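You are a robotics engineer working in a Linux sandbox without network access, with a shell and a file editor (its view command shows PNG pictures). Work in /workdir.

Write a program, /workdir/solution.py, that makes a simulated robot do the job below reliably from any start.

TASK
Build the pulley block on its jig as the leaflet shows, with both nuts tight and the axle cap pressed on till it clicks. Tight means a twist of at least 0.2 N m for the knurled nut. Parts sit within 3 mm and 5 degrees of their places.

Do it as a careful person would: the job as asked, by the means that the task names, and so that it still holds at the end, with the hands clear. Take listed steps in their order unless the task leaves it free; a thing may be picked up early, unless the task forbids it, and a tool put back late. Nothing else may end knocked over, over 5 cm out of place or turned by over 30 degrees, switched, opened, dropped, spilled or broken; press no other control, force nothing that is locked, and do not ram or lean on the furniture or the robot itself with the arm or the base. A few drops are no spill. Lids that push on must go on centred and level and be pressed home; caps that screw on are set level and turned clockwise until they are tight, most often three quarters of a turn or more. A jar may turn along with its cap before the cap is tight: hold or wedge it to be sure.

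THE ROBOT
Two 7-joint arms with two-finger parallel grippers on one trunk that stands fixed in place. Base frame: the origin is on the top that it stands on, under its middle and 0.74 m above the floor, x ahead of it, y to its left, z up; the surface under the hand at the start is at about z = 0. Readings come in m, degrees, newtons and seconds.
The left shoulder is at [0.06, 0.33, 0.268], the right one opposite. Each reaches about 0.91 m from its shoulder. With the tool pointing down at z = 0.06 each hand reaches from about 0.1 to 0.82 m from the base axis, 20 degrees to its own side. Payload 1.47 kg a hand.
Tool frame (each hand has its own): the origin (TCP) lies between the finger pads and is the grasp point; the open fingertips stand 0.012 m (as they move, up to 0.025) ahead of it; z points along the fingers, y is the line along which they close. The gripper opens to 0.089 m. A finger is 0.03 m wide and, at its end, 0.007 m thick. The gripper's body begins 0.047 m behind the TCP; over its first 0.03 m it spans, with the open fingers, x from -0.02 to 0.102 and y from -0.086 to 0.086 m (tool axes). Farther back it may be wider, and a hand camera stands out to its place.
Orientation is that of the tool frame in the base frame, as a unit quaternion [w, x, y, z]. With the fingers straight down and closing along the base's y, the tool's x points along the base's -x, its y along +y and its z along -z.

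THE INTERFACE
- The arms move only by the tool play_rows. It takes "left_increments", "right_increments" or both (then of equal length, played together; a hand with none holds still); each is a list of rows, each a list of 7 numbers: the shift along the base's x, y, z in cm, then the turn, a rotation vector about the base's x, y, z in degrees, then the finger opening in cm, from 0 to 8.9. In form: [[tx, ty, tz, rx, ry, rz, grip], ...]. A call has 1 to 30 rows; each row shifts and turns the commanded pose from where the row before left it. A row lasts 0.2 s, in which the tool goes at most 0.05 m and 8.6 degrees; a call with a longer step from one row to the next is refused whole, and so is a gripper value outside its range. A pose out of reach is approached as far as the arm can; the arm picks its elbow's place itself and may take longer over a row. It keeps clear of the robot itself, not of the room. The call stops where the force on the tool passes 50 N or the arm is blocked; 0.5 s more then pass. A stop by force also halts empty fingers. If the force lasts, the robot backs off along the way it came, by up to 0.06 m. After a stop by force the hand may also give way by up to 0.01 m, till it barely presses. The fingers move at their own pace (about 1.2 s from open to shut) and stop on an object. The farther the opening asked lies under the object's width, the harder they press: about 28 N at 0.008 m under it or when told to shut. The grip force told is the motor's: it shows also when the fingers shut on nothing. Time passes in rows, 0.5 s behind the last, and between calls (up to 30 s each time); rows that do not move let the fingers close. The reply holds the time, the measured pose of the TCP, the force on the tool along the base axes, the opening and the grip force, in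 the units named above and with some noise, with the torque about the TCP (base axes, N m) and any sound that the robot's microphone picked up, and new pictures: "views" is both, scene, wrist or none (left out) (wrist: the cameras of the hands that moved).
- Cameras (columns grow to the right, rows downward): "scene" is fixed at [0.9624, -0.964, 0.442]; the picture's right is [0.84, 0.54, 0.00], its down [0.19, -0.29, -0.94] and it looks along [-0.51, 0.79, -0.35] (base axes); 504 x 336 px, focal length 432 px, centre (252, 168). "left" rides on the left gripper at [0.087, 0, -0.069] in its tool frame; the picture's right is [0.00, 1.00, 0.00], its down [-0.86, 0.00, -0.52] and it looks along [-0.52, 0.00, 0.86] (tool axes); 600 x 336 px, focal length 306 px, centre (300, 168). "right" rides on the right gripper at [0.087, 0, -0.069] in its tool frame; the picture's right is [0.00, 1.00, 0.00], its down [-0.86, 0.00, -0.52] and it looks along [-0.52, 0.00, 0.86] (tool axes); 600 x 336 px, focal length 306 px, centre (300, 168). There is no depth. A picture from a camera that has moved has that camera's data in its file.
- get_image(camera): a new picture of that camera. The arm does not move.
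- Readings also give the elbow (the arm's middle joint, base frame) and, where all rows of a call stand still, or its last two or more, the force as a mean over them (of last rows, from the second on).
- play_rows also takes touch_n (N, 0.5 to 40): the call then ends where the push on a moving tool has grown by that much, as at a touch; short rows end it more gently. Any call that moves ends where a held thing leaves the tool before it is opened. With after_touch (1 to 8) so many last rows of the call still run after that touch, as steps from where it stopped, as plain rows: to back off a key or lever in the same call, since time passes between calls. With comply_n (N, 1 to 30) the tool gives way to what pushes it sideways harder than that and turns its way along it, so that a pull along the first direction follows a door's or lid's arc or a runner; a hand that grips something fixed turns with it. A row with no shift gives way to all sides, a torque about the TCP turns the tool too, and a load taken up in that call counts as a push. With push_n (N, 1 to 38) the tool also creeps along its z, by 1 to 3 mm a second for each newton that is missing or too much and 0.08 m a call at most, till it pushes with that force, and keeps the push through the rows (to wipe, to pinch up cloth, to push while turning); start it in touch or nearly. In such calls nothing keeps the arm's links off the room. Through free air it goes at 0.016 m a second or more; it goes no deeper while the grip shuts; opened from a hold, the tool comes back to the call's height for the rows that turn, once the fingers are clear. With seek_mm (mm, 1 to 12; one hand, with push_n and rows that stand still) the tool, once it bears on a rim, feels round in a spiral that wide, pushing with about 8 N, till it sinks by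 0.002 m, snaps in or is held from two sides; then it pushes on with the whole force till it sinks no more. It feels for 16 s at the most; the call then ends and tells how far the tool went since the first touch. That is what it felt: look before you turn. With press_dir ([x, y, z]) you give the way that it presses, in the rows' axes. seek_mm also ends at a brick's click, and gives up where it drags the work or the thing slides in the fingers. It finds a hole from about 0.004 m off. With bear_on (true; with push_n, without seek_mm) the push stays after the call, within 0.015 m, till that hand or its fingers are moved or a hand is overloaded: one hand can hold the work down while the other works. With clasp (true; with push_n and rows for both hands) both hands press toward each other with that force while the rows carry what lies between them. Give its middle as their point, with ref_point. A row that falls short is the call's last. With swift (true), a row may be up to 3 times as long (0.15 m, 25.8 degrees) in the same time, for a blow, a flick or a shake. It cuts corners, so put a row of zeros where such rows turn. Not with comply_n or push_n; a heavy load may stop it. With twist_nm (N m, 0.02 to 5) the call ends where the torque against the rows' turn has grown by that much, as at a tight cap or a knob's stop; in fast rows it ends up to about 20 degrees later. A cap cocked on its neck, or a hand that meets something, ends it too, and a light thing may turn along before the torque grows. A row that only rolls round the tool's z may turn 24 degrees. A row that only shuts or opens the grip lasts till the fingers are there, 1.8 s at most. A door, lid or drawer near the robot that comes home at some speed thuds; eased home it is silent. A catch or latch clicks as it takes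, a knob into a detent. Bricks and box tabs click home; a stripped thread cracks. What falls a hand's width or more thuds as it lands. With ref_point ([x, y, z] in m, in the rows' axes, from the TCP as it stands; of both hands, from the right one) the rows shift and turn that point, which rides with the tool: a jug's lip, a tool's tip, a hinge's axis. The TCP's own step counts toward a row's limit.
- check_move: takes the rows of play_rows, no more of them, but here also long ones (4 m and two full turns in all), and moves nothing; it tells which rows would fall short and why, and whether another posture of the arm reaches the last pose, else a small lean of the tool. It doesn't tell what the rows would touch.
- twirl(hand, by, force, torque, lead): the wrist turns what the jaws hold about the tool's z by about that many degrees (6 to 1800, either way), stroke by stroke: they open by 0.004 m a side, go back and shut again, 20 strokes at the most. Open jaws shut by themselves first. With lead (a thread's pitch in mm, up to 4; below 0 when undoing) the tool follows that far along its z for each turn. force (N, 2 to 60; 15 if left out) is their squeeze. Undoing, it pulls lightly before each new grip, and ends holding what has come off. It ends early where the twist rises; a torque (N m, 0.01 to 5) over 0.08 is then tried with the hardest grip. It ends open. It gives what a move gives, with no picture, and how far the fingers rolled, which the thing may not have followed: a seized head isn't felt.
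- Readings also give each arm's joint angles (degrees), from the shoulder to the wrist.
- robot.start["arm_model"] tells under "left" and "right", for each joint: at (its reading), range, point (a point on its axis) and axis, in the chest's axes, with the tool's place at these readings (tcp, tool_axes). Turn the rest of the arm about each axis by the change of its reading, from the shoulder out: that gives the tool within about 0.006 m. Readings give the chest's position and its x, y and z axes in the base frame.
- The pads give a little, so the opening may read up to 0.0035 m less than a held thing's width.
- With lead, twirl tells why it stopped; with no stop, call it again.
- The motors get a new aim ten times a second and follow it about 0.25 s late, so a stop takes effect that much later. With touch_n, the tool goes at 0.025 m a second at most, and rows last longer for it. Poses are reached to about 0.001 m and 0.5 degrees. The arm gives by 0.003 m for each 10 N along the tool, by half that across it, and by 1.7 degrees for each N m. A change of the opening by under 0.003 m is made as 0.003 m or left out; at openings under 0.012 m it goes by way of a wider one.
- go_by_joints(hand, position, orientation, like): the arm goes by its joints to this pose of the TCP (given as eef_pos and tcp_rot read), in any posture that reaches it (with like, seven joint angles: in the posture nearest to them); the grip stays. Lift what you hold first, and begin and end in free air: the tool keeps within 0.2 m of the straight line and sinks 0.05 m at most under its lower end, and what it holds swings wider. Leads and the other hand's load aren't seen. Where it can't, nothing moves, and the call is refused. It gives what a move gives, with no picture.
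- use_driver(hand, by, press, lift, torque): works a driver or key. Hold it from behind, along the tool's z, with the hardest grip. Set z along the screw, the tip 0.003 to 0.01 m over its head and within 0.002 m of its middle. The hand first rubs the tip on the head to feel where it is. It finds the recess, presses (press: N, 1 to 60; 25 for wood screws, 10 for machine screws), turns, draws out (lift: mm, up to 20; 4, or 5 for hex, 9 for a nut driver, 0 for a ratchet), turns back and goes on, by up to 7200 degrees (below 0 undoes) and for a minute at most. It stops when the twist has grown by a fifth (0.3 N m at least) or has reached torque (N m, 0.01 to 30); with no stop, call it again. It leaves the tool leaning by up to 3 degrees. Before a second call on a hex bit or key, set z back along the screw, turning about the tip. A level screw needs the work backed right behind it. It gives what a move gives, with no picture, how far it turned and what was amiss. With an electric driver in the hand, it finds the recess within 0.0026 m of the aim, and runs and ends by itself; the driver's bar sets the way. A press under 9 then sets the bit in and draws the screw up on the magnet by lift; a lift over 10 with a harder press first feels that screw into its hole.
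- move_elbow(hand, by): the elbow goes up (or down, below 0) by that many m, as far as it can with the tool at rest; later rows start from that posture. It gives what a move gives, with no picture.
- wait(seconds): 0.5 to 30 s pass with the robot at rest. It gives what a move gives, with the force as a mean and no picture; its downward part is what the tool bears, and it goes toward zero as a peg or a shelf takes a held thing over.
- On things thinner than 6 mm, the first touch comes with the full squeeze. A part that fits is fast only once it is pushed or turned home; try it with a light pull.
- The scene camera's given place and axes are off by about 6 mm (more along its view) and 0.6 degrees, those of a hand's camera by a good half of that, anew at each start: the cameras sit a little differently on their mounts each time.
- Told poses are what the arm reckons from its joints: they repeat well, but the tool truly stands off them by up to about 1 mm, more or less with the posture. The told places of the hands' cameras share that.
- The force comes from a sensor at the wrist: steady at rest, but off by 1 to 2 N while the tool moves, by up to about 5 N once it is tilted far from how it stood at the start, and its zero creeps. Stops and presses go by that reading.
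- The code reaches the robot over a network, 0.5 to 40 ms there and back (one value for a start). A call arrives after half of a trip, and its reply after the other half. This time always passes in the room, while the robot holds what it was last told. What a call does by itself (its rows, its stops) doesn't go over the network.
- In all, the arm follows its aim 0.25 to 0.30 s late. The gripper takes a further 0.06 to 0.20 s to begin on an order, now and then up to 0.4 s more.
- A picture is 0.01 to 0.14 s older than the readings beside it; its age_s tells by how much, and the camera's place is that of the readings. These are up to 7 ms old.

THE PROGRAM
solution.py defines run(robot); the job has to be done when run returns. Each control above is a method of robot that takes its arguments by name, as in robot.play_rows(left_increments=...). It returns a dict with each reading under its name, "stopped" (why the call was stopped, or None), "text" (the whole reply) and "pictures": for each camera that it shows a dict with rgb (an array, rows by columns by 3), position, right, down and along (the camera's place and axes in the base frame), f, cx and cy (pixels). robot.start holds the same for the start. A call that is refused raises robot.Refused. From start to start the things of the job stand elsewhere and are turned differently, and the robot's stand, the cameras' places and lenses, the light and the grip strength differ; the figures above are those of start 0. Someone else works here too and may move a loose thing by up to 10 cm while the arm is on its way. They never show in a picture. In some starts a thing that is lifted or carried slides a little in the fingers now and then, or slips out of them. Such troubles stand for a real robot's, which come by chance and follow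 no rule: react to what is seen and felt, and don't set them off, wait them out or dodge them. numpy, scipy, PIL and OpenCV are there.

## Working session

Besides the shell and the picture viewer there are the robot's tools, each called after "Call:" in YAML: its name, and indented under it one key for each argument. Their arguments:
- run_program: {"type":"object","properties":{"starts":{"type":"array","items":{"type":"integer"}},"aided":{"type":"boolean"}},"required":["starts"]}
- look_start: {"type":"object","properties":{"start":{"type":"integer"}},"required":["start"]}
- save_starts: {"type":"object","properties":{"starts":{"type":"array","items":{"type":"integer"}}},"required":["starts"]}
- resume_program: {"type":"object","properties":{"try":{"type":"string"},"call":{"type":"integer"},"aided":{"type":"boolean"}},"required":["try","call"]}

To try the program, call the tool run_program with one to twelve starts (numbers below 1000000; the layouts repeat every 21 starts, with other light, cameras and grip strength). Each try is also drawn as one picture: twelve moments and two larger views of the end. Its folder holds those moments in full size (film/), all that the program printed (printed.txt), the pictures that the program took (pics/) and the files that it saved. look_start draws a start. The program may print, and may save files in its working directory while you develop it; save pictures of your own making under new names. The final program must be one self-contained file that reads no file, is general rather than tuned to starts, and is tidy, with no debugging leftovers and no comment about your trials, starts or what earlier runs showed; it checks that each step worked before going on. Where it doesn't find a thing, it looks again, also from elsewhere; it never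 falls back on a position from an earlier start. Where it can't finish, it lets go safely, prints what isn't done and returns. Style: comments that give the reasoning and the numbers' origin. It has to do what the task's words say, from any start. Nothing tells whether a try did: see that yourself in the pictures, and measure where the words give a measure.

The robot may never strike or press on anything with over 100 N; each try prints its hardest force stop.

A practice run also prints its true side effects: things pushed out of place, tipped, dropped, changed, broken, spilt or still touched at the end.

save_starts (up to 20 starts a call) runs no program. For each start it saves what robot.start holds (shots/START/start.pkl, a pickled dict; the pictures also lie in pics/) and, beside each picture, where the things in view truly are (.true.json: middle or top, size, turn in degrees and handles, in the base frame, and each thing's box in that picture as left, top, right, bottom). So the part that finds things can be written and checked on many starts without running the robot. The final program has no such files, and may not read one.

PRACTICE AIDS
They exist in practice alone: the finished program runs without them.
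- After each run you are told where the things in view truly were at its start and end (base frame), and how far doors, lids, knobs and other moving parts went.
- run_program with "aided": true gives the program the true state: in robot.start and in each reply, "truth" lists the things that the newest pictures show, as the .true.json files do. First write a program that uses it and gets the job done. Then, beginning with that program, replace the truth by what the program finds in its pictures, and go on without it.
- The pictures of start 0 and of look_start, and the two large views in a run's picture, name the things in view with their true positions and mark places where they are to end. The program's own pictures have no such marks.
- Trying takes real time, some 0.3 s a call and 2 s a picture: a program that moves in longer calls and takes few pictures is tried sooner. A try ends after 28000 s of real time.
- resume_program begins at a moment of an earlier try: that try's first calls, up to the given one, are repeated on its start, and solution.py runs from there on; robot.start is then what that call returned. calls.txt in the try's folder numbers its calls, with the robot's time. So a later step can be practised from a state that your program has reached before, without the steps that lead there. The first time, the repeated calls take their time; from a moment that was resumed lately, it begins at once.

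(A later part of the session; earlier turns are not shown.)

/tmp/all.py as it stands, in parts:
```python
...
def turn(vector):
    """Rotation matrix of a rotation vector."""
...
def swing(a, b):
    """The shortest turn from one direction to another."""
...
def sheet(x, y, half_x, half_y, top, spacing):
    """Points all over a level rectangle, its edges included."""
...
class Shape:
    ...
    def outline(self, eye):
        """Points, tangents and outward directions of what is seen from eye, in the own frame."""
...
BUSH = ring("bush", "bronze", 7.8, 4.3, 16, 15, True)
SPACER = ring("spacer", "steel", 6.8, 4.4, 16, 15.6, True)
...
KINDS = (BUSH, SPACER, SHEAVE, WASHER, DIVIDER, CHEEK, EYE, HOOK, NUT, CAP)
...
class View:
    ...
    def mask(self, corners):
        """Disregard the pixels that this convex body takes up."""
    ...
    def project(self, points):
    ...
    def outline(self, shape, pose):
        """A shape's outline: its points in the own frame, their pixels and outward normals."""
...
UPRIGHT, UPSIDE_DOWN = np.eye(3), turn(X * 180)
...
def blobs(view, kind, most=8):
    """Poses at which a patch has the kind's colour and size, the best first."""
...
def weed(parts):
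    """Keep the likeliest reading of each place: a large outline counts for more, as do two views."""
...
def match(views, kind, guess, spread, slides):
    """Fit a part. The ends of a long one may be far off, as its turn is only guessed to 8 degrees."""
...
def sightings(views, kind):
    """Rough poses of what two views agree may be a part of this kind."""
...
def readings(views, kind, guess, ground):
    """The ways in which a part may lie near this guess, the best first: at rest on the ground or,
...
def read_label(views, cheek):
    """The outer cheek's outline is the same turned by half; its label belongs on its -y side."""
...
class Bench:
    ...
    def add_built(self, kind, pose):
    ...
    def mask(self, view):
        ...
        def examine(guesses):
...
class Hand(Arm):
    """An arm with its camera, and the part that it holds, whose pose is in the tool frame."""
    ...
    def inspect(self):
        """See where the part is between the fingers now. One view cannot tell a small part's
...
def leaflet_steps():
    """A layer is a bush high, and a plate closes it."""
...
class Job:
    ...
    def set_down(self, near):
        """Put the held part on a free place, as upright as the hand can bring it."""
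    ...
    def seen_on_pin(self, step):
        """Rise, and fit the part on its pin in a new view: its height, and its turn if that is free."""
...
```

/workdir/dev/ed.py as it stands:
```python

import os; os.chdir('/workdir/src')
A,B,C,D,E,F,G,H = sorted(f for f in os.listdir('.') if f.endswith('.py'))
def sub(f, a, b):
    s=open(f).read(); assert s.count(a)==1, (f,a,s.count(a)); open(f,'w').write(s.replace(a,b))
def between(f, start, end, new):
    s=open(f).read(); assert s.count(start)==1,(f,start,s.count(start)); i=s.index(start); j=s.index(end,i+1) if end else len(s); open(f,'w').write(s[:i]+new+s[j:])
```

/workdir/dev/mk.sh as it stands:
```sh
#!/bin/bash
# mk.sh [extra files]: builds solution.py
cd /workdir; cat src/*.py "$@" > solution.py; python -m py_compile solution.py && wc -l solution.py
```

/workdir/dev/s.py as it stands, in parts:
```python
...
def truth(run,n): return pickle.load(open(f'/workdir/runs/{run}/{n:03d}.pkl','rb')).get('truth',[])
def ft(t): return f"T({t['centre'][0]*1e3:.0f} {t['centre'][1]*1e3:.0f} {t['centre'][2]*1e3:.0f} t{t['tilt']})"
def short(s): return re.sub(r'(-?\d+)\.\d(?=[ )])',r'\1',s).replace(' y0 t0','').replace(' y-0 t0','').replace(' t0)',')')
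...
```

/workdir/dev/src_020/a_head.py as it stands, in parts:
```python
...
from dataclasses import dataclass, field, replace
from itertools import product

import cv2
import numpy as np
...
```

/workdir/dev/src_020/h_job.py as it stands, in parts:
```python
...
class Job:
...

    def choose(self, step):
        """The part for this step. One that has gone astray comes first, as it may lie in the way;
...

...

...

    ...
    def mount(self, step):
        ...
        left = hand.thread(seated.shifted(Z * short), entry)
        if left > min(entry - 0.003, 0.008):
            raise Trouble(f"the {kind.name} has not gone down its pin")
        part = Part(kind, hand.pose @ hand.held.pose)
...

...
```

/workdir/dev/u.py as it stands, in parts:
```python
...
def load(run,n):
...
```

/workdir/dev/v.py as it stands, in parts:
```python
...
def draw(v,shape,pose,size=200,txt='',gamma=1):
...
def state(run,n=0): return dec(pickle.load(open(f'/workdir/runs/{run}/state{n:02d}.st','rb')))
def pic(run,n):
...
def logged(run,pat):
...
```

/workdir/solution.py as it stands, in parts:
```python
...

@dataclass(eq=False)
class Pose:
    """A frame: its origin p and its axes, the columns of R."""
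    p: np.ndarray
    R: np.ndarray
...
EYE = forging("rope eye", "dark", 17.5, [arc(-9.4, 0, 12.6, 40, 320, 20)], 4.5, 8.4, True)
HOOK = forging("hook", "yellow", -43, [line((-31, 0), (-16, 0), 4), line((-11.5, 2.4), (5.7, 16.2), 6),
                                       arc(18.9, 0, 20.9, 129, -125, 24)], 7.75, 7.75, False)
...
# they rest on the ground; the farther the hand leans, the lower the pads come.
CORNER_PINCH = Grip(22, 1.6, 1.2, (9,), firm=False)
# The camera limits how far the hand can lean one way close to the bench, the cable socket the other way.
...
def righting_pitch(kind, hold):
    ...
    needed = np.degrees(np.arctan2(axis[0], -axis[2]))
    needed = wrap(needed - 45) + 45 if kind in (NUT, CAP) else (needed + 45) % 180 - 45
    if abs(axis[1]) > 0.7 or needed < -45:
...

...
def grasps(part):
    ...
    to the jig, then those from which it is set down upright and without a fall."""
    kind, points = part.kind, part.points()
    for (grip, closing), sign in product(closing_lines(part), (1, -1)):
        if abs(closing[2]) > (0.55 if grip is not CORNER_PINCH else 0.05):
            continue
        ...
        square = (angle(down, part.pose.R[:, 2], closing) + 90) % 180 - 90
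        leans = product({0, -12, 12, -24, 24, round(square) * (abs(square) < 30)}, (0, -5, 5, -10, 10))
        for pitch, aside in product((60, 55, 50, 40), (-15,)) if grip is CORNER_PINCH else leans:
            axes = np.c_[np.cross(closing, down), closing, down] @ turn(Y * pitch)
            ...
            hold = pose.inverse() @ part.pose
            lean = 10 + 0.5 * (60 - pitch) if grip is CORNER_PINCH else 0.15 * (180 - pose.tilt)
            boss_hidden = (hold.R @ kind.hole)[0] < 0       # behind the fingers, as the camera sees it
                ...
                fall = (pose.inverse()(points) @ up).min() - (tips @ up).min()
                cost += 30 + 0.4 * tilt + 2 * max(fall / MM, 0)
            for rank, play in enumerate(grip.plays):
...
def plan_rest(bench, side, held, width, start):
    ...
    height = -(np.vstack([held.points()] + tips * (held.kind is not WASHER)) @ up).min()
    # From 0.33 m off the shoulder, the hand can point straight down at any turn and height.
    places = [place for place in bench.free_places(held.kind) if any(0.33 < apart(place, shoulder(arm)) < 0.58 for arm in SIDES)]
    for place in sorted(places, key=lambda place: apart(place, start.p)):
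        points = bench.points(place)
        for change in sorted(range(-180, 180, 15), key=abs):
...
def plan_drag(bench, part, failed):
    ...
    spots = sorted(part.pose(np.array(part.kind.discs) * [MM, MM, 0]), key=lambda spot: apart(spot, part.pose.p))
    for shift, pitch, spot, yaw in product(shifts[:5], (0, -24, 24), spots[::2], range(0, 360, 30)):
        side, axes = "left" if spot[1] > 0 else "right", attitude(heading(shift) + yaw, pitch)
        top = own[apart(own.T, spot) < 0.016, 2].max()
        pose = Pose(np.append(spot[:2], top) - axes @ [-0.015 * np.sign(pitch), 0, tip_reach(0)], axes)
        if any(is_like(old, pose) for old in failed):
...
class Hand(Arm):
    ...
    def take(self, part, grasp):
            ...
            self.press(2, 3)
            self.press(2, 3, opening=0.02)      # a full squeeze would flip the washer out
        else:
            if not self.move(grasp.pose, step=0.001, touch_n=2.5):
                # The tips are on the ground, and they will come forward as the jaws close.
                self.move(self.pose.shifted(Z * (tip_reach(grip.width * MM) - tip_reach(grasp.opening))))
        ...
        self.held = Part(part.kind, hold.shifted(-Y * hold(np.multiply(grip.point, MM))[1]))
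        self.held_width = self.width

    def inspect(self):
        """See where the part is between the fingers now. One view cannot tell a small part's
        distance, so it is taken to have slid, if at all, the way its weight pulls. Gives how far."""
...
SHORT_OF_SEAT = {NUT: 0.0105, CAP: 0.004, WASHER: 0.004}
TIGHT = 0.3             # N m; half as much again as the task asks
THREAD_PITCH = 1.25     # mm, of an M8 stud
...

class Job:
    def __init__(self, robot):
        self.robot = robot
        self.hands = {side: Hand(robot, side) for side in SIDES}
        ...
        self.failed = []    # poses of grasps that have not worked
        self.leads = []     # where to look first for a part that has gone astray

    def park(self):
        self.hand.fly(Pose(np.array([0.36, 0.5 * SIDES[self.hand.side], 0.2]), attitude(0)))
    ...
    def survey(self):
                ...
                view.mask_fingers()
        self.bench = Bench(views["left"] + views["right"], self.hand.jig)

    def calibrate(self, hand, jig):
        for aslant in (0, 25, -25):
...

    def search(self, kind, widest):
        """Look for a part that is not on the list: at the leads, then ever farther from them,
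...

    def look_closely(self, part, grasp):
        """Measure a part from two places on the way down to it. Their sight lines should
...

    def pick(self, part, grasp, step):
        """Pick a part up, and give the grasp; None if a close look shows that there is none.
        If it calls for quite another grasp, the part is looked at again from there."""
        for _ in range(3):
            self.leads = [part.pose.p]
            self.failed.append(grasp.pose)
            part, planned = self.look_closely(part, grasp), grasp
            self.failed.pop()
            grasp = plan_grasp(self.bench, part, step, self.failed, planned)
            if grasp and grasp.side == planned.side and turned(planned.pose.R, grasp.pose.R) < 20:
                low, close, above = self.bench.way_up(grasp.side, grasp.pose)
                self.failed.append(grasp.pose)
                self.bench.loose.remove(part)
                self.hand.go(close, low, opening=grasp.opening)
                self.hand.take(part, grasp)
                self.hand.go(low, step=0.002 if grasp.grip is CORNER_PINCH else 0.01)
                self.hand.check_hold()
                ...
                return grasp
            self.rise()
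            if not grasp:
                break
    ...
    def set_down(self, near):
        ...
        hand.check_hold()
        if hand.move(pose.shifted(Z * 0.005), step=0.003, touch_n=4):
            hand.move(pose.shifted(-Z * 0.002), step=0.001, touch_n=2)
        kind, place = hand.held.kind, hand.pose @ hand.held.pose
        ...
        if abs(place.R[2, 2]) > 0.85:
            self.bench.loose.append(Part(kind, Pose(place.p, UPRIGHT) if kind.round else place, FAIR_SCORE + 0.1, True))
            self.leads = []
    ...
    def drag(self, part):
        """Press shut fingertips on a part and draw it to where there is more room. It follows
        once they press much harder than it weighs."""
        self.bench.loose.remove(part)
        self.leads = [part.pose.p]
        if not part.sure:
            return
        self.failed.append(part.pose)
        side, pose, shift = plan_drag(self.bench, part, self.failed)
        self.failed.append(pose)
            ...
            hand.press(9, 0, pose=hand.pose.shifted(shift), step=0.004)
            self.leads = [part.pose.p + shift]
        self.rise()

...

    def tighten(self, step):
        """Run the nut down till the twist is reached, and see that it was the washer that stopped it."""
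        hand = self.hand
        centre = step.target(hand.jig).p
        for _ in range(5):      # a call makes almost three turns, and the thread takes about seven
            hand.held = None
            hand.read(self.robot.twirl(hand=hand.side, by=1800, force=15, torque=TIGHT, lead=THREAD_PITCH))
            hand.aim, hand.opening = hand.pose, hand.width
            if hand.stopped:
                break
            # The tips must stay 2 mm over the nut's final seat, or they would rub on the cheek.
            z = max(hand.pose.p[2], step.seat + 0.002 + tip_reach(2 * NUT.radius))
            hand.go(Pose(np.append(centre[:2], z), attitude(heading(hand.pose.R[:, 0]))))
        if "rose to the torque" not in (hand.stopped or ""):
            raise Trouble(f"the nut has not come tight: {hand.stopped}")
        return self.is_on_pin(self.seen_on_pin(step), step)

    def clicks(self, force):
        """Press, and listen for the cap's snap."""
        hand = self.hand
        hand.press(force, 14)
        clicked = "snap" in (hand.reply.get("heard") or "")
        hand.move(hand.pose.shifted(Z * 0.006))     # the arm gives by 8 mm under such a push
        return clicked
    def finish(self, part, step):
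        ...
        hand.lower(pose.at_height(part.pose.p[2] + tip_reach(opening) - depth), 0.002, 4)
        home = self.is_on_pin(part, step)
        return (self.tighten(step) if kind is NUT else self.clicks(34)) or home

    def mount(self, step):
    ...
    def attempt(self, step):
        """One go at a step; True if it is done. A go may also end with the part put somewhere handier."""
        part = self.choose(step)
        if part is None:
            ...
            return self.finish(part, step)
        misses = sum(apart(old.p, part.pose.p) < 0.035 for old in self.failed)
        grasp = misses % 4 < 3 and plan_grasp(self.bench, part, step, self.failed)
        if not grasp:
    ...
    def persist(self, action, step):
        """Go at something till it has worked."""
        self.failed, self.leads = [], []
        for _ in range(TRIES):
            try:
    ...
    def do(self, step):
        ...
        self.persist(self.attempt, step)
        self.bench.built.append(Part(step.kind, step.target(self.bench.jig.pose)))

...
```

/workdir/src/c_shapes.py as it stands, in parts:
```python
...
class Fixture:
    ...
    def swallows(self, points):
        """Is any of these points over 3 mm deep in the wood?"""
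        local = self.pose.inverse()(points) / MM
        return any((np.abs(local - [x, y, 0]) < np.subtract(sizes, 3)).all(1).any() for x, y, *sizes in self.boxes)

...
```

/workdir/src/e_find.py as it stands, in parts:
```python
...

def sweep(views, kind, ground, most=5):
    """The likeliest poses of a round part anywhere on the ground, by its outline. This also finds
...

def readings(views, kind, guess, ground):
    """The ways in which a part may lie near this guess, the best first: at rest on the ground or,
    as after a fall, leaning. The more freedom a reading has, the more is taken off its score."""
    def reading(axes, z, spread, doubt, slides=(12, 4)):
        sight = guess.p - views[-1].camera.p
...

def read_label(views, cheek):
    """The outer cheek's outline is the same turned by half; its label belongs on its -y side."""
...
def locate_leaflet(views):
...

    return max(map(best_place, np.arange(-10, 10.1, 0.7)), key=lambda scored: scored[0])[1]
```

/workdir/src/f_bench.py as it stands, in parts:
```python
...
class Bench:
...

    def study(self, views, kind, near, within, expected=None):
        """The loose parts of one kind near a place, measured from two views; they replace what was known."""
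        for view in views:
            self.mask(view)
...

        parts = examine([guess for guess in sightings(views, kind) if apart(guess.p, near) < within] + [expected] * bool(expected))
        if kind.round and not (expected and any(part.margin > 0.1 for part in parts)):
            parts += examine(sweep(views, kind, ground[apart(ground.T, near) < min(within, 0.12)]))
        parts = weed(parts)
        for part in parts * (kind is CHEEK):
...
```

View /workdir/view/a.png

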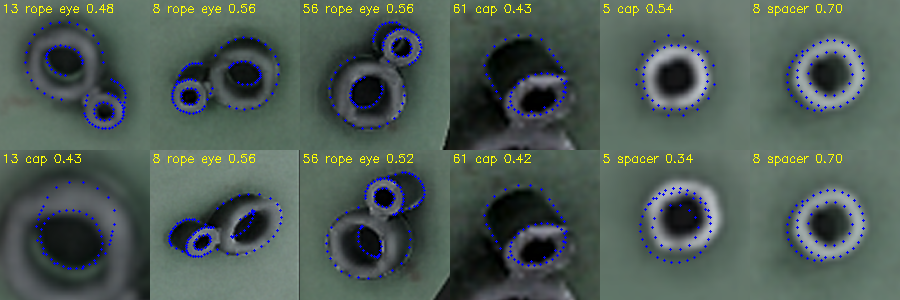

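```bash
cd /workdir/dev; cat > e3.py <<'EOF'
from ed import *
sub(C, 'HOOK = forging(', 'EYE.discs.append((-9.4, 0, 9))      # its opening, which is as dark as a cap\nHOOK = forging(')
between(G, 'CORNER_PINCH = Grip(', '\n\n@dataclass(eq=False)\nclass Grasp', '''CORNER_PINCH = Grip(23.5, 1.6, 1.2, (7.5,), yaws=tuple(range(0, 180, 5)), firm=False)
# The camera limits how far the hand can lean one way close to the bench, the cable socket the other way.
PITCH_RANGE = (-40, 65)
''')
sub(G, 'needed = wrap(needed - 45) + 45 if kind in (NUT, CAP) else (needed + 45) % 180 - 45', 'needed = (needed + 45) % 180 - 45 if kind.two_faced else wrap(needed - 45) + 45')
sub(G, '''    kind, points = part.kind, part.points()
''', '''    kind, points = part.kind, part.points()
    pitches = {0, -12, 12, -24, 24, -36 * (part.pose.tilt > 120 and not kind.two_faced)}
''')
sub(G, 'product({0, -12, 12, -24, 24, round(square) * (abs(square) < 30)}, (0, -5, 5, -10, 10))', 'product(pitches | {round(square) * (abs(square) < 30)}, (0, -5, 5, -10, 10))')
sub(G, '(60, 55, 50, 40), (-15,)', '(60, 55, 50), (-15,)')
sub(G, '10 + 0.5 * (60 - pitch)', '10 + 1.5 * (60 - pitch)')
sub(G, 'cost += 30 + 0.4 * tilt + 2 * max(fall / MM, 0)', 'cost += 30 + 0.4 * tilt + 30 * ramp(tilt, 80, 100) + 2 * max(fall / MM, 0)')
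between(G, '    # From 0.33 m off the shoulder', '        points = bench.points(place)', '''
    def is_handy(place):
        """From 0.33 m off the shoulder, the hand can point straight down at any turn and height."""
        return (apart(bench.tall[0].T, place).min() > 0.1
                and any(0.33 < apart(place, shoulder(arm)) < 0.58 and place[1] * sign > -0.1 for arm, sign in SIDES.items()))

    for place in sorted(bench.free_places(held.kind), key=lambda place: (not is_handy(place), apart(place, start.p))):
''')
sub(G, '''    for shift, pitch, spot, yaw in product(shifts[:5], (0, -24, 24), spots[::2], range(0, 360, 30)):''',
'''    # The pitch of the hand, and which point of the fingertips is over the spot.
    touches = ((0, 0), (0, 0.01), (0, -0.01), (-24, 0.015), (24, -0.015))
    for shift, (pitch, along), spot, yaw in product(shifts[:5], touches, spots[::2], range(0, 360, 30)):''')
sub(G, '[-0.015 * np.sign(pitch), 0, tip_reach(0)]', '[along, 0, tip_reach(0)]')

sub(H, '''            self.press(2, 3, opening=0.02)      # a full squeeze would flip the washer out
        else:
            if not self.move(grasp.pose, step=0.001, touch_n=2.5):
''', '''            self.press(2, 3, opening=0.018)     # a full squeeze would flip the washer out
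        else:
            self.lower(grasp.pose, 0.001, 2.5)
            if self.stopped:
''')
sub(H, '''        self.held_width = self.width

''', '''        self.held_width = self.width
        self.check_hold()

''')
between(H, 'TIGHT = 0.3 ', '\n\nclass Job', '''# N m, for one call of twirl after another. A call makes almost three turns and the thread takes
# about seven. The task asks for 0.2; a weak grip slips before it reaches half as much again.
TWISTS = (0.3, 0.3, 0.3, 0.3, 0.3, 0.25, 0.22)
THREAD_PITCH = 1.25     # mm, of an M8 stud
NEARBY = 0.2            # how far a fallen part mostly gets
TRIES = 30


def tour(leads, start):
    """Stops for a search: the leads, then ever farther from them, each place from two sides.
    A stop is its distance, counted from start, the place, and the turn of the hand."""
    raster = [np.array([x, y, 0]) for x, y in product((0.19, 0.34, 0.48, 0.62), np.arange(-0.6, 0.61, 0.2))
              if x > 0.2 or abs(y) > 0.1]
    stops = [(start + min(apart(spot, lead) for lead in leads) + 0.12 * bool(aslant), spot * [1, 1, 0], aslant)
             for spot, aslant in product(leads + raster, (0, 130))]
    return sorted(stops, key=lambda stop: stop[0])
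''')
sub(H, '''        self.leads = []     # where to look first for a part that has gone astray
''', '''        self.leads = []     # where to look first for a part that has gone astray
        self.stops = []     # what is left of the search
''')
sub(H, 'self.hand.jig)\n\n    def calibrate', 'self.hand.jig, [step.kind for step in self.todo])\n\n    def calibrate')
between(H, '    def search(self, kind, widest):', '    def look_closely(', '''    def search(self, kind):
        """Look for parts of a kind at the next stop."""
        _, spot, aslant = self.stops.pop(0)
        side = self.side_for(spot)
        axes = attitude(heading(spot - shoulder(side)) + aslant)
        poses = [self.bench.hover(side, Pose(spot + axes @ [0.03, across, 0], axes)) for across in (-0.04, 0.04)]
        if all(poses):
            hand, views = self.use(side), []
            for pose in poses:
                hand.fly(pose)
                views.append(hand.look(WIDEST))
            self.bench.study(views, kind, spot, NEARBY)

    def misses(self, part):
        return sum(apart(old.p, part.pose.p) < 0.035 for old in self.failed)

    def choose(self, kind):
        """The part to take next, or None. One that has gone astray is looked for even if there are
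        others, as it may lie in the way; so may one on the jig, or one that overhangs another part."""
        bench = self.bench

        def listed():
            """The longer the search has gone on, the fainter a find may be; a faint one gets one go."""
            faintest = 0.3 * (0.15 - self.stops[0][0]) if self.stops else -1
            return [part for part in bench.loose
                    if part.kind is kind and (part.clear or part.margin > faintest and not self.misses(part))]

        def rank(part):
            lower = [other.points() for other in bench.loose if other.pose.p[2] < part.pose.p[2] - 0.005]
            overhangs = any(cover(kind.discs, part.pose.inverse()(points)).min() < 15 for points in lower)
            in_the_way = 0.3 * overhangs + bench.jig.spans(part.pose.p, 0)
            return part.score + part.clear * (1 + part.measured + in_the_way) - 0.5 * self.misses(part)

        if self.leads:
            self.stops, self.leads = tour(self.leads, 0), []
            self.search(kind)
        while self.stops and len(listed()) < (bench.wanted.count(kind) if self.stops[0][0] < NEARBY else 1):
            self.search(kind)
        return max(listed(), key=rank, default=None)

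''')
between(H, '        for _ in range(3):\n            self.leads = [part.pose.p]', '            self.rise()\n            if not grasp:', '''        for _ in range(3):
            self.leads = [part.pose.p] if part.clear else self.leads
            self.failed.append(grasp.pose)
            part, planned = self.look_closely(part, grasp), grasp
            self.failed.pop()
            grasp = plan_grasp(self.bench, part, step, self.failed, planned)
            if grasp and grasp.side == planned.side and turned(planned.pose.R, grasp.pose.R) < 20:
                self.failed.append(grasp.pose)
                self.lift(part, grasp)
                self.failed.pop()
                self.hand.go(*self.bench.way_up(grasp.side, grasp.pose)[1:], step=0.025)
                return grasp
''')
sub(H, '    def pick(self, part, grasp, step):', '''    def lift(self, part, grasp):
        hand, (low, close, _) = self.hand, self.bench.way_up(grasp.side, grasp.pose)
        self.bench.loose.remove(part)
        hand.go(close, low, opening=grasp.opening)
        hand.take(part, grasp)
        if grasp.grip is CORNER_PINCH:
            # Gently, and first back along the fingers, which may have pushed the washer under something.
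            hand.go(hand.pose.nudged([0, 0, -3.5, 0, 0, 0]), low, step=0.002)
        else:
            hand.go(low, step=0.01)
        hand.check_hold()

    def pick(self, part, grasp, step):''')
sub(H, '''        if hand.move(pose.shifted(Z * 0.005), step=0.003, touch_n=4):
''', '''        if hand.lower(pose.shifted(Z * 0.005), 0.003, 4) < 0.001:
''')
sub(H, 'FAIR_SCORE + 0.1, True))', '0.5, True))')
sub(H, '''        once they press much harder than it weighs."""
        self.bench.loose.remove(part)
        self.leads = [part.pose.p]
        if not part.sure:
            return
        self.failed.append(part.pose)
''', '''        once they press much harder than it weighs. It has to be measured first, and a faint
        find is left alone if it is on top of something else."""
        self.bench.loose.remove(part)
        self.leads = [part.pose.p] if part.clear else []
        if not part.measured:
            return
        self.failed.append(part.pose)
        if not part.clear and part.points()[:, 2].min() > 0.003:
            return
''')
sub(H, '''            self.leads = [part.pose.p + shift]
''', '''            self.bench.loose.append(Part(part.kind, part.pose.shifted(shift), part.score))
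            self.leads = []
''')
between(H, '    def tighten(self, step):', '    def clicks(', '''    def tighten(self, step):
        """Run the nut down till the twist is reached. Then feel for its top, with the fingertips
        on either side of the stud: it has to be the washer that stopped it."""
        hand = self.hand
        centre, hand.held = step.target(hand.jig).p, None

        def over_stud(z):
            return Pose(np.append(centre[:2], z), attitude(heading(hand.pose.R[:, 0])))

        for twist in TWISTS:
            hand.read(self.robot.twirl(hand=hand.side, by=1800, force=15, torque=twist, lead=THREAD_PITCH))
            hand.aim, hand.opening = hand.pose, hand.width
            if "rose to the torque" in (hand.stopped or ""):
                on_top = step.seat + NUT.height + tip_reach(0.014)
                hand.go(over_stud(on_top + 0.014), step=0.01)
                hand.move(opening=0.014)
                hand.lower(over_stud(on_top - 0.004), 0.0015, 3)
                return -0.0025 < hand.pose.p[2] - on_top < 0.0015
            # The tips must stay 2 mm over the nut's final seat, or they would rub on the cheek.
            hand.go(over_stud(max(hand.pose.p[2], step.seat + 0.002 + tip_reach(2 * NUT.radius))))
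        raise Trouble("the nut has not come tight")

''')
sub(H, '''        home = self.is_on_pin(part, step)
        return (self.tighten(step) if kind is NUT else self.clicks(34)) or home
''', '''        return self.tighten(step) if kind is NUT else self.clicks(34) or self.is_on_pin(part, step)
''')
sub(H, 'part = self.choose(step)', 'part = self.choose(step.kind)')
sub(H, '''        misses = sum(apart(old.p, part.pose.p) < 0.035 for old in self.failed)
        grasp = misses % 4 < 3''', '''        grasp = self.misses(part) % 4 < 3''')
sub(H, '''        self.failed, self.leads = [], []
''', '''        hints = [part.pose.p for part in self.bench.loose if part.kind is step.kind and not part.clear]
        self.failed, self.leads, self.stops = [], [], tour(hints + [self.bench.jig.pose.p], NEARBY)
''')
sub(H, 'self.bench.built.append(Part(step.kind, step.target(self.bench.jig.pose)))', 'self.bench.add_built(step.kind, step.target(self.bench.jig.pose))')
EOF
python e3.py; cd /workdir; grep -n "\.sure\|contains" src/*.py; dev/mk.sh; python -m pyflakes solution.py; cat /tmp/bash_jobs.1000/c077a7099a5a/rc
```

```text
1777 solution.py
python3.13: No module named pyflakes
cat: /tmp/bash_jobs.1000/c077a7099a5a/rc: No such file or directory
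```

```bash
cd /workdir/dev; cat o0 o1; cat > m4.py <<'EOF'
from s import *
R=pickle.load(open('m2_0.pkl','rb'))+pickle.load(open('m2_1.pkl','rb'));K={k.name:k for k in KINDS};G=[]
for k in K:
    for wide in (False,True):
        Q=[r for r in R if r['d']['kind']==k and r['d']['wide']==wide];sc=[];gh=[];miss=[]
        for r in Q:
            d=r['d'];B=None
            ts=[t for t in d['truth'] if apart(t['centre'],d['near'])<(.1 if wide else .02) and 'rack' not in t['name']]
            built=[s.target(Pose(np.zeros(3),UPRIGHT)).p[2] for s in leaflet_steps()[:d['step']] if s.kind.name==k]
            for t in ts:
                if abs(t['centre'][0]-.48)<.003 and any(abs(t['centre'][2]-z)<.002 for z in built): continue
                m=[p for p in r['P'] if np.linalg.norm(p[0]-t['centre'])<.006]
                sc.append(m[0][2] if m else 0)
                if not m: miss.append(f"{d['run'][2]}.{d['run'][9:]}/{d['n']}{ft(t)}")
            for p in r['P']:
                if all(np.linalg.norm(p[0]-t['centre'])>.008 for t in d['truth']):
                    gh.append(p[2])
                    if p[3]>-.03: G.append((p,d))
        print(k,'wide' if wide else 'close',len(Q),f"{np.mean([r['t'] for r in Q] or [0]):.1f}s true",len(sc),(np.sort(sc)[:9]*100).astype(int),'ghost',len(gh),(np.sort(gh)[::-1][:7]*100).astype(int),' '.join(miss[:5]))
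G=sorted(G,key=lambda g:-g[0][3])[:30];I=[]
for p,d in G:
    v=pic(d['run'],d['n']);I.append(draw(v,K[d['kind']].shape,Pose(p[0],p[1]),120,f"{d['kind'][:5]} {p[2]:.2f} {d['run'][9:]}"))
I+=[I[0]*0]*(-len(I)%10)
cv2.imwrite('../view/a.png',np.vstack([np.hstack(I[i:i+10]) for i in range(0,len(I),10)]))
EOF
python m4.py
```

```text
bush close 16 0.1s true 16 [62 62 64 64 64 67 68 68 68] ghost 0 [] 
bush wide 41 5.2s true 33 [ 0 29 32 39 40 40 43 44 48] ghost 7 [30 28 25 23 23 23 23] 0.5/52T(475 52 98 t44)
spacer close 16 0.4s true 16 [39 42 45 55 59 59 62 63 64] ghost 0 [] 
spacer wide 45 5.2s true 34 [ 0  0 23 26 27 30 38 39 45] ghost 11 [32 30 30 30 28 28 27] 0.12/143T(493 64 31 t90) 0.3/229T(295 55 7 t90)
sheave close 16 0.1s true 16 [48 55 55 56 56 57 58 58 58] ghost 0 [] 
sheave wide 28 1.8s true 16 [31 35 55 57 59 59 61 61 62] ghost 0 [] 
washer close 16 0.9s true 7 [44 44 79 83 84 85 86] ghost 5 [89 46 45 44 43] 
washer wide 64 2.2s true 71 [0 0 0 0 0 0 0 0 0] ghost 24 [87 79 79 77 76 73 73] 0.10/374T(410 -85 1 t180) 0.12/431T(480 -48 83 t0) 0.13/419T(360 -79 11 t69) 0.20/327T(440 -12 25 t0) 0.8/274T(356 -27 9 t45)
divider close 16 0.8s true 16 [78 81 83 84 85 86 86 87 87] ghost 0 [] 
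divider wide 48 4.3s true 46 [ 0  0  0  0  0  0 41 44 47] ghost 0 [] 0.10/173T(480 -49 65 t0) 0.12/211T(480 0 65 t0) 0.3/110T(479 42 105 t0) 1.53/60T(406 44 2 t0) 0.12/205T(480 0 65 t0)
outer cheek close 12 0.8s true 12 [72 75 77 78 79 79 80 82 82] ghost 0 [] 
outer cheek wide 39 3.7s true 35 [0 0 0 0 0 0 0 0 0] ghost 0 [] 0.12/292T(433 -139 27 t118) 0.12/366T(424 -141 22 t134) 0.12/352T(424 -141 23 t133) 0.12/388T(424 -143 22 t134) 0.20/312T(393 57 5 t3)
rope eye close 16 0.7s true 15 [ 0  0  0 31 32 35 37 37 41] ghost 0 [] 1.38/66T(285 -185 8 t1) 1.38/52T(209 -210 8 t1) 1.47/40T(268 -343 8 t1)
rope eye wide 32 1.1s true 20 [ 0  0  0  0  0  0 24 26 34] ghost 1 [46] 0.20/83T(389 -343 13 t145) 0.8/80T(499 -69 55 t179) 0.9/240T(412 13 14 t90) 0.12/182T(407 -327 13 t169) 0.8/86T(499 -69 55 t179)
hook close 12 0.9s true 12 [66 69 70 72 74 75 75 76 77] ghost 0 [] 
hook wide 18 4.3s true 6 [74 81 81 82 82 83] ghost 0 [] 
nut close 16 0.1s true 7 [61 67 70 70 71 72 72] ghost 9 [76 75 72 71 70 70 68] 
nut wide 34 6.7s true 26 [ 0 43 44 46 47 48 50 52 53] ghost 8 [77 53 48 27 26 23 22] 0.3/317T(479 2 102 t0)
cap close 11 0.4s true 2 [43 56] ghost 9 [65 63 60 60 57 54 53] 
cap wide 13 5.5s true 1 [64] ghost 7 [58 40 37 30 25 24 22] 
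```

View /workdir/view/a.png

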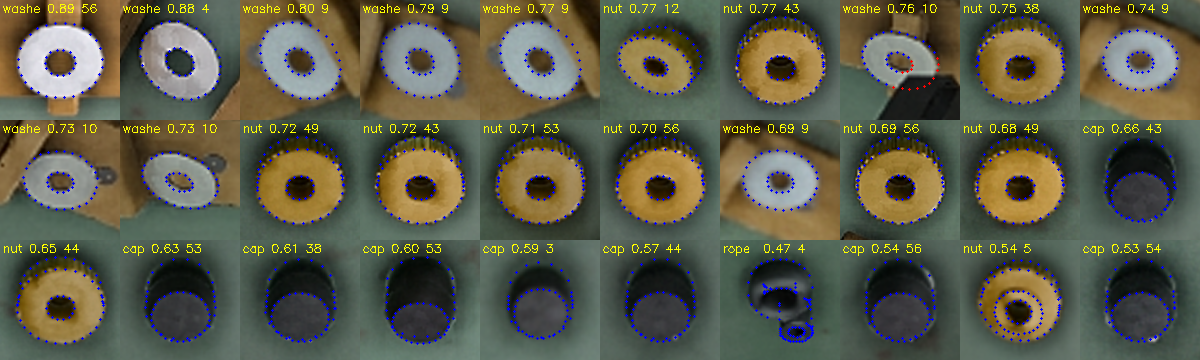

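```bash
cd /workdir/dev; cat > m5.py <<'EOF'
from s import *
R=pickle.load(open('m2_0.pkl','rb'))+pickle.load(open('m2_1.pkl','rb'));K={k.name:k for k in KINDS};I=[];seen=set();M=[]
for k in ('rope eye','outer cheek','divider','washer'):
  for r in R:
    d=r['d']
    if d['kind']!=k: continue
    built=[s.target(Pose(np.zeros(3),UPRIGHT)).p[2] for s in leaflet_steps()[:d['step']] if s.kind.name==k]
    for t in d['truth']:
        if apart(t['centre'],d['near'])>(.1 if d['wide'] else .02) or 'rack' in t['name'] or abs(t['centre'][0]-.48)<.003 and any(abs(t['centre'][2]-z)<.005 for z in built): continue
        key=d['run'],k,tuple((np.array(t['centre'])/.02).round())
        if any(np.linalg.norm(p[0]-t['centre'])<.006 for p in r['P']) or key in seen: continue
        seen.add(key);c=[];M.append((d,t))
        for n in (d['n']-1,d['n']):
            v=pic(d['run'],n);u=v.project(np.array(t['centre']));s=100/(K[k].radius*3400+50)
            J=cv2.warpAffine(v.rgb[:,:,::-1].clip(0,255).astype(np.uint8),np.array([[s,0,50-s*u[0]],[0,s,50-s*u[1]]]),(100,100));c.append(J)
        J=np.hstack(c);cv2.putText(J,f"{len(M)-1}: {d['run'][2]}.{d['run'][9:]}/{d['n']} t{t['tilt']}",(2,12),0,.4,(0,255,255),1);I.append(J)
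pickle.dump(M,open('miss.pkl','wb'))
I+=[I[0]*0]*(-len(I)%6)
cv2.imwrite('../view/a.png',np.vstack([np.hstack(I[i:i+6]) for i in range(0,len(I),6)]))
EOF
python m5.py
```

```text
(no output)
```

View /workdir/view/a.png

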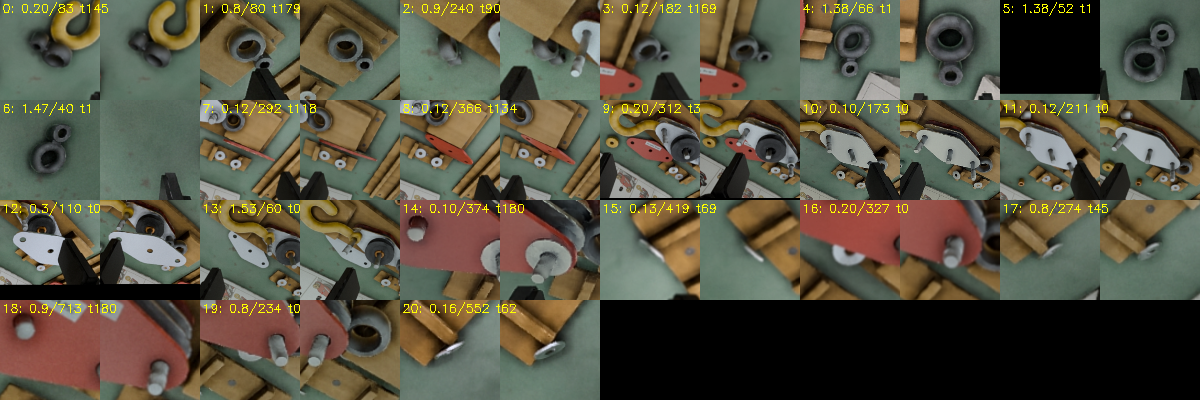

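```bash
cd /workdir/dev; cat > m6.py <<'EOF'
from s import *
M=pickle.load(open('miss.pkl','rb'));K={k.name:k for k in KINDS}
for i in (1,3,4,10,11,12):
    d,t=M[i];k=K[d['kind']];V=[pic(d['run'],d['n']-1),pic(d['run'],d['n'])];B=state(d['run'],d['step'])['bench'];[B.mask(v) for v in V];p=np.array(t['centre'])
    print(i,k.name,ft(t),t['yaw'],'blobs',[[short(fp(g)) for g in blobs(v,k) if np.linalg.norm(v.project(g.p)-v.project(p))<35] for v in V])
    G=[g for g in sightings(V,k) if apart(g.p,p)<.04];ground=np.vstack([sheet(*p[:2]/MM,90,90,0,4)]+[x.points() for x in [B.jig]+B.racks+B.built])
    for g in G: print('   ',short(fp(g)),short(fo(readings(V,k,g,ground)[:2])))
    B.loose=[q for q in B.loose if q.kind is not k];print('   ',short(fo(B.study(V,k,p,.2))))
EOF
python m6.py
```

```text
1 rope eye T(499 -69 55 t179) -97.0 blobs [['(486 -108 8 y-90)'], ['(472 -86 8 y-75)']]
    (502 -63 63 y-75) [rope eye(500 -69 55 y-84)s0.07 rope eye(497 -66 55 y-77)s0.00]
    []
3 rope eye T(407 -327 13 t169) -103.0 blobs [['(402 -332 8 y-105)'], ['(402 -328 8 y-90)']]
    (408 -325 18 y-90) [rope eye(403 -328 8 y-94)s0.18 rope eye(403 -328 8 y-94)s0.18]
    []
4 rope eye T(285 -185 8 t1) 98.0 blobs [['(284 -184 8 y105)'], ['(286 -182 8 y105)']]
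    (286 -185 14 y105) [rope eye(285 -185 8 y98 t1)s0.41 rope eye(285 -185 7 y99 t5)s0.36]
    [rope eye(284 -185 9 y100 t10)s0.25]
10 divider T(480 -49 65 t0) 90.0 blobs [['(468 -60 19 y105)', '(462 -104 19 y60)'], ['(452 -38 19 y105)', '(440 -82 19 y105)']]
    (490 -29 73 y105) [divider(472 -34 48 y106)s0.00 divider(477 -25 48 y105)s0.00]
    (510 -26 112 y105) [divider(511 -23 113 y105 t4)s-0.06 divider(511 -23 114 y104 t24)s-0.10]
    (487 -59 78 y105) [divider(486 -48 75 y98 t12)s0.05 divider(475 -64 62 y105)s0.00]
    (510 -49 117 y105) [divider(511 -40 117 y104 t4)s-0.06 divider(509 -46 112 y105 t28)s-0.10]
    []
11 divider T(480 0 65 t0) 90.0 blobs [['(466 -48 19 y75)'], ['(454 12 19 y105)', '(454 -38 19 y75)']]
    (460 14 25 y105) [divider(445 12 1 y103)s0.00 divider(452 11 1 y108)s0.00]
    (506 21 108 y105) [divider(507 26 118 y98 t15)s-0.06 divider(507 30 120 y105 t29)s-0.10]
    (478 -24 53 y75) [divider(464 -32 29 y75)s0.00 divider(463 -23 29 y74)s0.00]
    (493 -15 93 y75) [divider(495 -11 105 y73 t3)s-0.06 divider(507 1 106 y68 t29)s-0.10]
    []
12 divider T(479 42 105 t0) 105.0 blobs [['(416 -46 19 y105)', '(468 -30 19 y120)', '(438 -86 19 y135)'], ['(432 -22 19 y90)', '(382 -44 19 y105)', '(428 24 19 y150)']]
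    (471 63 103 y60) [divider(482 72 113 y55 t59)s-0.02 divider(482 69 106 y60 t5)s-0.06]
    (460 41 65 y150) [divider(442 32 43 y149)s0.00 divider(432 27 43 y143)s0.00]
    (485 25 84 y90) [divider(468 11 62 y88)s0.00 divider(449 5 62 y88)s0.00]
    (500 64 116 y150) [divider(505 70 124 y148 t16)s-0.06 divider(496 56 108 y152 t25)s-0.10]
    (484 25 103 y90) [divider(470 17 91 y108 t18)s-0.06 divider(477 30 100 y93 t15)s-0.09]
    (482 32 119 y105) [divider(482 40 112 y115 t14)s0.02 divider(474 30 112 y108 t26)s0.01]
    []
```

```bash
cd /workdir/dev; cat > e4.py <<'EOF'
from ed import *
between(E, 'def sweep(', 'def readings(', '''TILE_SHIFTS = sheet(0, 0, 10, 10, 0, 1.3)


def best_near(views, kind, poses):
    """Of these poses, each shifted by up to 10 mm, the one whose outline fits best, after its likeness."""
    scored = []
    for pose in poses:
        likeness = 0
        for view in views:
            _, uv, normals = view.outline(kind.shape, pose)
            moves = view.project(pose.p + TILE_SHIFTS) - view.project(pose.p)
            likeness += view.likeness(uv[::2] + moves[:, None], normals[::2], kind.colour)
        scored.append((likeness.max(), pose.shifted(TILE_SHIFTS[likeness.argmax()])))
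    return max(scored, key=itemgetter(0))


def sweep(views, kind, ground, most=5):
    """The likeliest poses of a round part anywhere on the ground, by its outline. This also finds
    one whose colour does not stand out: a washer on a divider, a spacer that mirrors the bench."""
    ground = ground[np.argsort(-ground[:, 2])]
    uppermost = ground[np.unique((ground[:, :2] / 0.004).round(), axis=0, return_index=True)[1]]
    tile = np.array([0.02, 0.02, MM])
    rests = [Pose(Z * kind.height / 2, face) for face in [UPRIGHT] + [UPSIDE_DOWN] * (not kind.two_faced)]
    if kind.radius < kind.height:
        rests += [Pose(Z * kind.radius, turn(Z * toward) @ turn(Y * 90)) for toward in range(0, 180, 20)]
    scored = [best_near(views, kind, [rest.shifted(place) for rest in rests])
              for place in np.unique((uppermost / tile).round(), axis=0) * tile]
    guesses = []
    for _, pose in sorted(scored, key=itemgetter(0), reverse=True):
        if len(guesses) < most and all(apart(pose.p, other.p) > 0.01 for other in guesses):
            guesses.append(pose)
    return guesses


''')
between(E, '    def reading(axes, z, spread, doubt, slides=(12, 4)):', 'def read_label(', '''    def on_sight_line(z):
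        sight = guess.p - views[-1].camera.p
        return guess.p + sight * (z - guess.p[2]) / sight[2]

    def reading(pose, spread, slides, doubt):
        part = match(views, kind, pose, spread, slides)
        return replace(part, score=part.score - doubt)

    axis, parts = guess.R[:, 2], []
    lying = kind.round and abs(axis[2]) < 0.4
    rest, turns = swing(axis, axis * ([1, 1, 0] if lying else Z)) @ guess.R, lying or not kind.round
    heights = np.unique(ground[apart(ground.T, guess.p) < kind.radius + 0.004, 2].round(3))
    heights += kind.radius if lying else kind.height / 2
    for z, axes in product(heights[np.abs(heights - guess.p[2]) < 0.014 + kind.radius / 5],
                           [rest] + [rest @ UPSIDE_DOWN] * (kind in (NUT, CAP))):
        poses = [Pose(on_sight_line(z), turn(Z * yaw) @ axes) for yaw in (range(-28, 29, 4) if turns else [0])]
        parts += [reading(pose, [10, 10, 0, 0, 0, 10 * turns], slides, 0.025 * (kind.round and axes[2, 2] < 0.5))
                  for pose, slides in ((best_near(views, kind, poses)[1], ()), (poses[len(poses) // 2], (12, 4)))]
    if all(part.score < (0.7 if kind.height < 0.005 else 0.55) for part in parts):
        parts.append(reading(guess, [15] * 3 + [15 * (kind.radius > 0.01)] * 3, (12, 4), 0.06))
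        for lean, step, doubt in ((25, 60, 0.1), (60, 30, 0.15)):
            leaning = [turn(turn(Z * toward) @ X * lean) @ (UPRIGHT if lying else rest) for toward in range(0, 360, step)]
            parts += [reading(Pose(guess.p, axes), [15] * 6, (12, 4), doubt) for axes in leaning]
    return sorted(parts, key=lambda part: -part.score)


''')
sub(E, 'key=lambda scored: scored[0])[1]', 'key=itemgetter(0))[1]')
sub(A, 'from itertools import product\n', 'from itertools import product\nfrom operator import itemgetter\n')
sub(F, 'within, expected=None):', 'within, expected):')
sub(F, '''they replace what was known."""''', '''they replace what was
        known. The expected pose is tried even if the part's colour does not stand out there."""''')
between(F, '        parts = examine([guess for guess in sightings', '        parts = weed(parts)', '''        parts = examine([guess for guess in sightings(views, kind) + [expected] if apart(guess.p, near) < within])
        if kind.round and not any(part.margin > 0.1 and apart(part.pose.p, near) < 0.025 for part in parts):
            parts += examine(sweep(views, kind, ground[apart(ground.T, near) < min(within, 0.12)]))
''')
sub(H, '''    def search(self, kind):
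        """Look for parts of a kind at the next stop."""''', '''    def search(self, step):
        """Look for a step's parts at the next stop. One that has slipped out may have fallen onto its pin."""''')
sub(H, 'self.bench.study(views, kind, spot, NEARBY)', 'self.bench.study(views, step.kind, spot, NEARBY, step.target(hand.jig))')
sub(H, 'def choose(self, kind):', 'def choose(self, step):')
sub(H, '''another part."""
        bench = self.bench
''', '''another part."""
        bench, kind = self.bench, step.kind
''')
s=open(H).read().replace('self.search(kind)','self.search(step)').replace('self.choose(step.kind)','self.choose(step)');open(H,'w').write(s)
sub(H, '''        if left > min(entry - 0.003, 0.008):
''', '''        if kind in (BUSH, SPACER) and abs(left - kind.height) < 0.0015:
            # It has landed on its like, which must have slipped out over the pin.
            self.rise()
            self.set_down(hand.pose.p)
            return True
        if left > min(entry - 0.003, 0.008):
''')
EOF
python e4.py; cd /workdir/dev; sed -i 's/B.study(V,k,p,.2)/B.study(V,k,p,.2,leaflet_steps()[d["step"]].target(V[0].jig))/' m6.py; python m6.py | grep -v '^    ('; cat > m7.py <<'EOF'
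from s import *
for run in runs('021*')+runs('020*'):
    B=state(run,0)['bench'];T=[t for n in range(8) for t in truth(run,n) if 'rack' in t['name'] or 'stand' in t['name'] or 'tray' in t['name']]
    print(run[9:],[((r.pose.inverse()(t['centre'])[:2]*1e3).round().tolist(),round((t['yaw']-heading(r.pose.R[:,0])+45)%90-45)) for r in B.racks for t in sorted(T,key=lambda t:apart(t['centre'],r.pose.p))[:1]],end='; ')
EOF
python m7.py
```

```text
1 rope eye T(499 -69 55 t179) -97.0 blobs [['(486 -108 8 y-90)'], ['(472 -86 8 y-75)']]
    [rope eye(499 -70 55 y-97)s0.40]
3 rope eye T(407 -327 13 t169) -103.0 blobs [['(402 -332 8 y-105)'], ['(402 -328 8 y-90)']]
    []
4 rope eye T(285 -185 8 t1) 98.0 blobs [['(284 -184 8 y105)'], ['(286 -182 8 y105)']]
    [rope eye(285 -185 8 y98)s0.46]
10 divider T(480 -49 65 t0) 90.0 blobs [['(468 -60 19 y105)', '(462 -104 19 y60)'], ['(452 -38 19 y105)', '(440 -82 19 y105)']]
    [divider(479 -49 64 y89)s0.56]
11 divider T(480 0 65 t0) 90.0 blobs [['(466 -48 19 y75)'], ['(454 12 19 y105)', '(454 -38 19 y75)']]
    [divider(479 0 64 y89)s0.60]
12 divider T(479 42 105 t0) 105.0 blobs [['(416 -46 19 y105)', '(468 -30 19 y120)', '(438 -86 19 y135)'], ['(432 -22 19 y90)', '(382 -44 19 y105)', '(428 24 19 y150)']]
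    []
105 []; 38 []; 39 []; 43 []; 44 []; 47 []; 49 []; 53 []; 54 []; 56 []; 61 []; 62 []; 10 []; 12 []; 13 []; 15 []; 16 []; 20 []; 3 []; 4 []; 5 []; 6 []; 8 []; 9 []; 
```

```bash
cd /workdir/dev; python - <<'EOF'
from ed import *
sub(C, '"""Is any of these points over 3 mm deep in the wood?"""', '"""Is a good share of these points over 3 mm deep in the wood?"""')
sub(C, '.all(1).any() for x, y, *sizes', '.all(1).mean() > 0.1 for x, y, *sizes')
EOF
cd /workdir/dev; cat > m8.py <<'EOF'
from s import *
from collections import defaultdict
K={k.name:k for k in KINDS};S=defaultdict(list)
class H:
    def __init__(s,v): s.v=v;s.jig=v.jig;s.aim=v.tool
    def look(s,*a): return s.v
    def check_hold(s): pass
    def go(s,*a,**k): pass
def parse(k,l):
    m=re.findall(re.escape(k)+r'\((\S+) (\S+) (\S+) y(\S+) t(\S+)\)s([\d.]+)',l)[-1];m=list(map(float,m))
    return Pose(np.array(m[:3])*MM,turn(Z*m[3])@(UPSIDE_DOWN if m[4]>90 else UPRIGHT)),m[5]
for run in runs('021*'):
    for n,l in logged(run,'======|inspect|take |seen_on_pin'):
        if '======' in l: step=int(l.split()[3]);k=re.search(r'====== \d+ (.*) on the',l)[1];continue
        if 'RAISED' in l: continue
        if 'take ' in l: P,_=parse(k,l);continue
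        if 'inspect' in l:
            Q,old=parse(k,l);h=H(pic(run,n));h.held=Part(K[k],P);Hand.inspect(h);S['i '+k].append((h.held.score,old,abs(h.held.pose.p[2]-Q.p[2])*1e3))
        else:
            st=[s for s in leaflet_steps() if str(s) in l][0];J=object.__new__(Job);J.hand=H(pic(run,n));J.bench=state(run,step)['bench']
            Q,old=parse(st.kind.name,l);r=J.seen_on_pin(st);S[f'p {st.kind.name} {step>16}'].append((r.score,old,abs(wrap(heading(r.pose.R[:,0])-heading(Q.R[:,0])))))
for k,v in S.items(): v=np.array(v);print(k,len(v),'new',(np.sort(v[:,0])[:6]*100).astype(int),'old',(np.sort(v[:,1])[:6]*100).astype(int),'diff',np.sort(v[:,2])[::-1][:3].round(1))
EOF
python m8.py
```

```text
i bush 36 new [0 0 0 0 0 0] old [24 26 26 27 27 28] diff [3.1 2.4 1.3]
i sheave 36 new [24 25 25 25 25 28] old [42 43 43 44 44 45] diff [0.1 0.1 0.1]
i spacer 48 new [ 0  0  0  0  0 20] old [ 0  0 22 23 25 26] diff [0.7 0.5 0.2]
i divider 24 new [40 61 63 64 64 65] old [46 63 64 68 68 68] diff [0.1 0.1 0.1]
i rope eye 12 new [32 38 43 49 50 50] old [43 49 49 51 53 54] diff [0.3 0.1 0.1]
p rope eye False 12 new [20 21 22 25 27 31] old [28 30 32 36 38 38] diff [0.1 0.  0. ]
i hook 12 new [43 45 46 47 47 50] old [45 47 48 49 49 52] diff [0.1 0.1 0.1]
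p hook False 12 new [50 53 55 56 57 59] old [54 56 57 59 59 61] diff [0. 0. 0.]
i outer cheek 12 new [63 67 67 69 69 70] old [63 67 68 70 70 70] diff [0.1 0.  0. ]
i washer 22 new [54 65 66 68 70 74] old [56 66 67 70 70 75] diff [0.1 0.1 0.1]
p rope eye True 10 new [36 36 36 37 38 39] old [37 38 39 39 40 41] diff [0.7 0.2 0. ]
p hook True 10 new [51 56 69 72 73 73] old [52 56 69 73 73 74] diff [0. 0. 0.]
i nut 20 new [46 46 49 49 49 49] old [48 51 51 51 51 52] diff [0.1 0.1 0.1]
p nut True 22 new [24 26 36 38 41 41] old [25 26 36 39 41 42] diff [0. 0. 0.]
i cap 9 new [ 0  0 23 24 25 27] old [27 35 40 40 42 42] diff [0.5 0.2 0.1]
```

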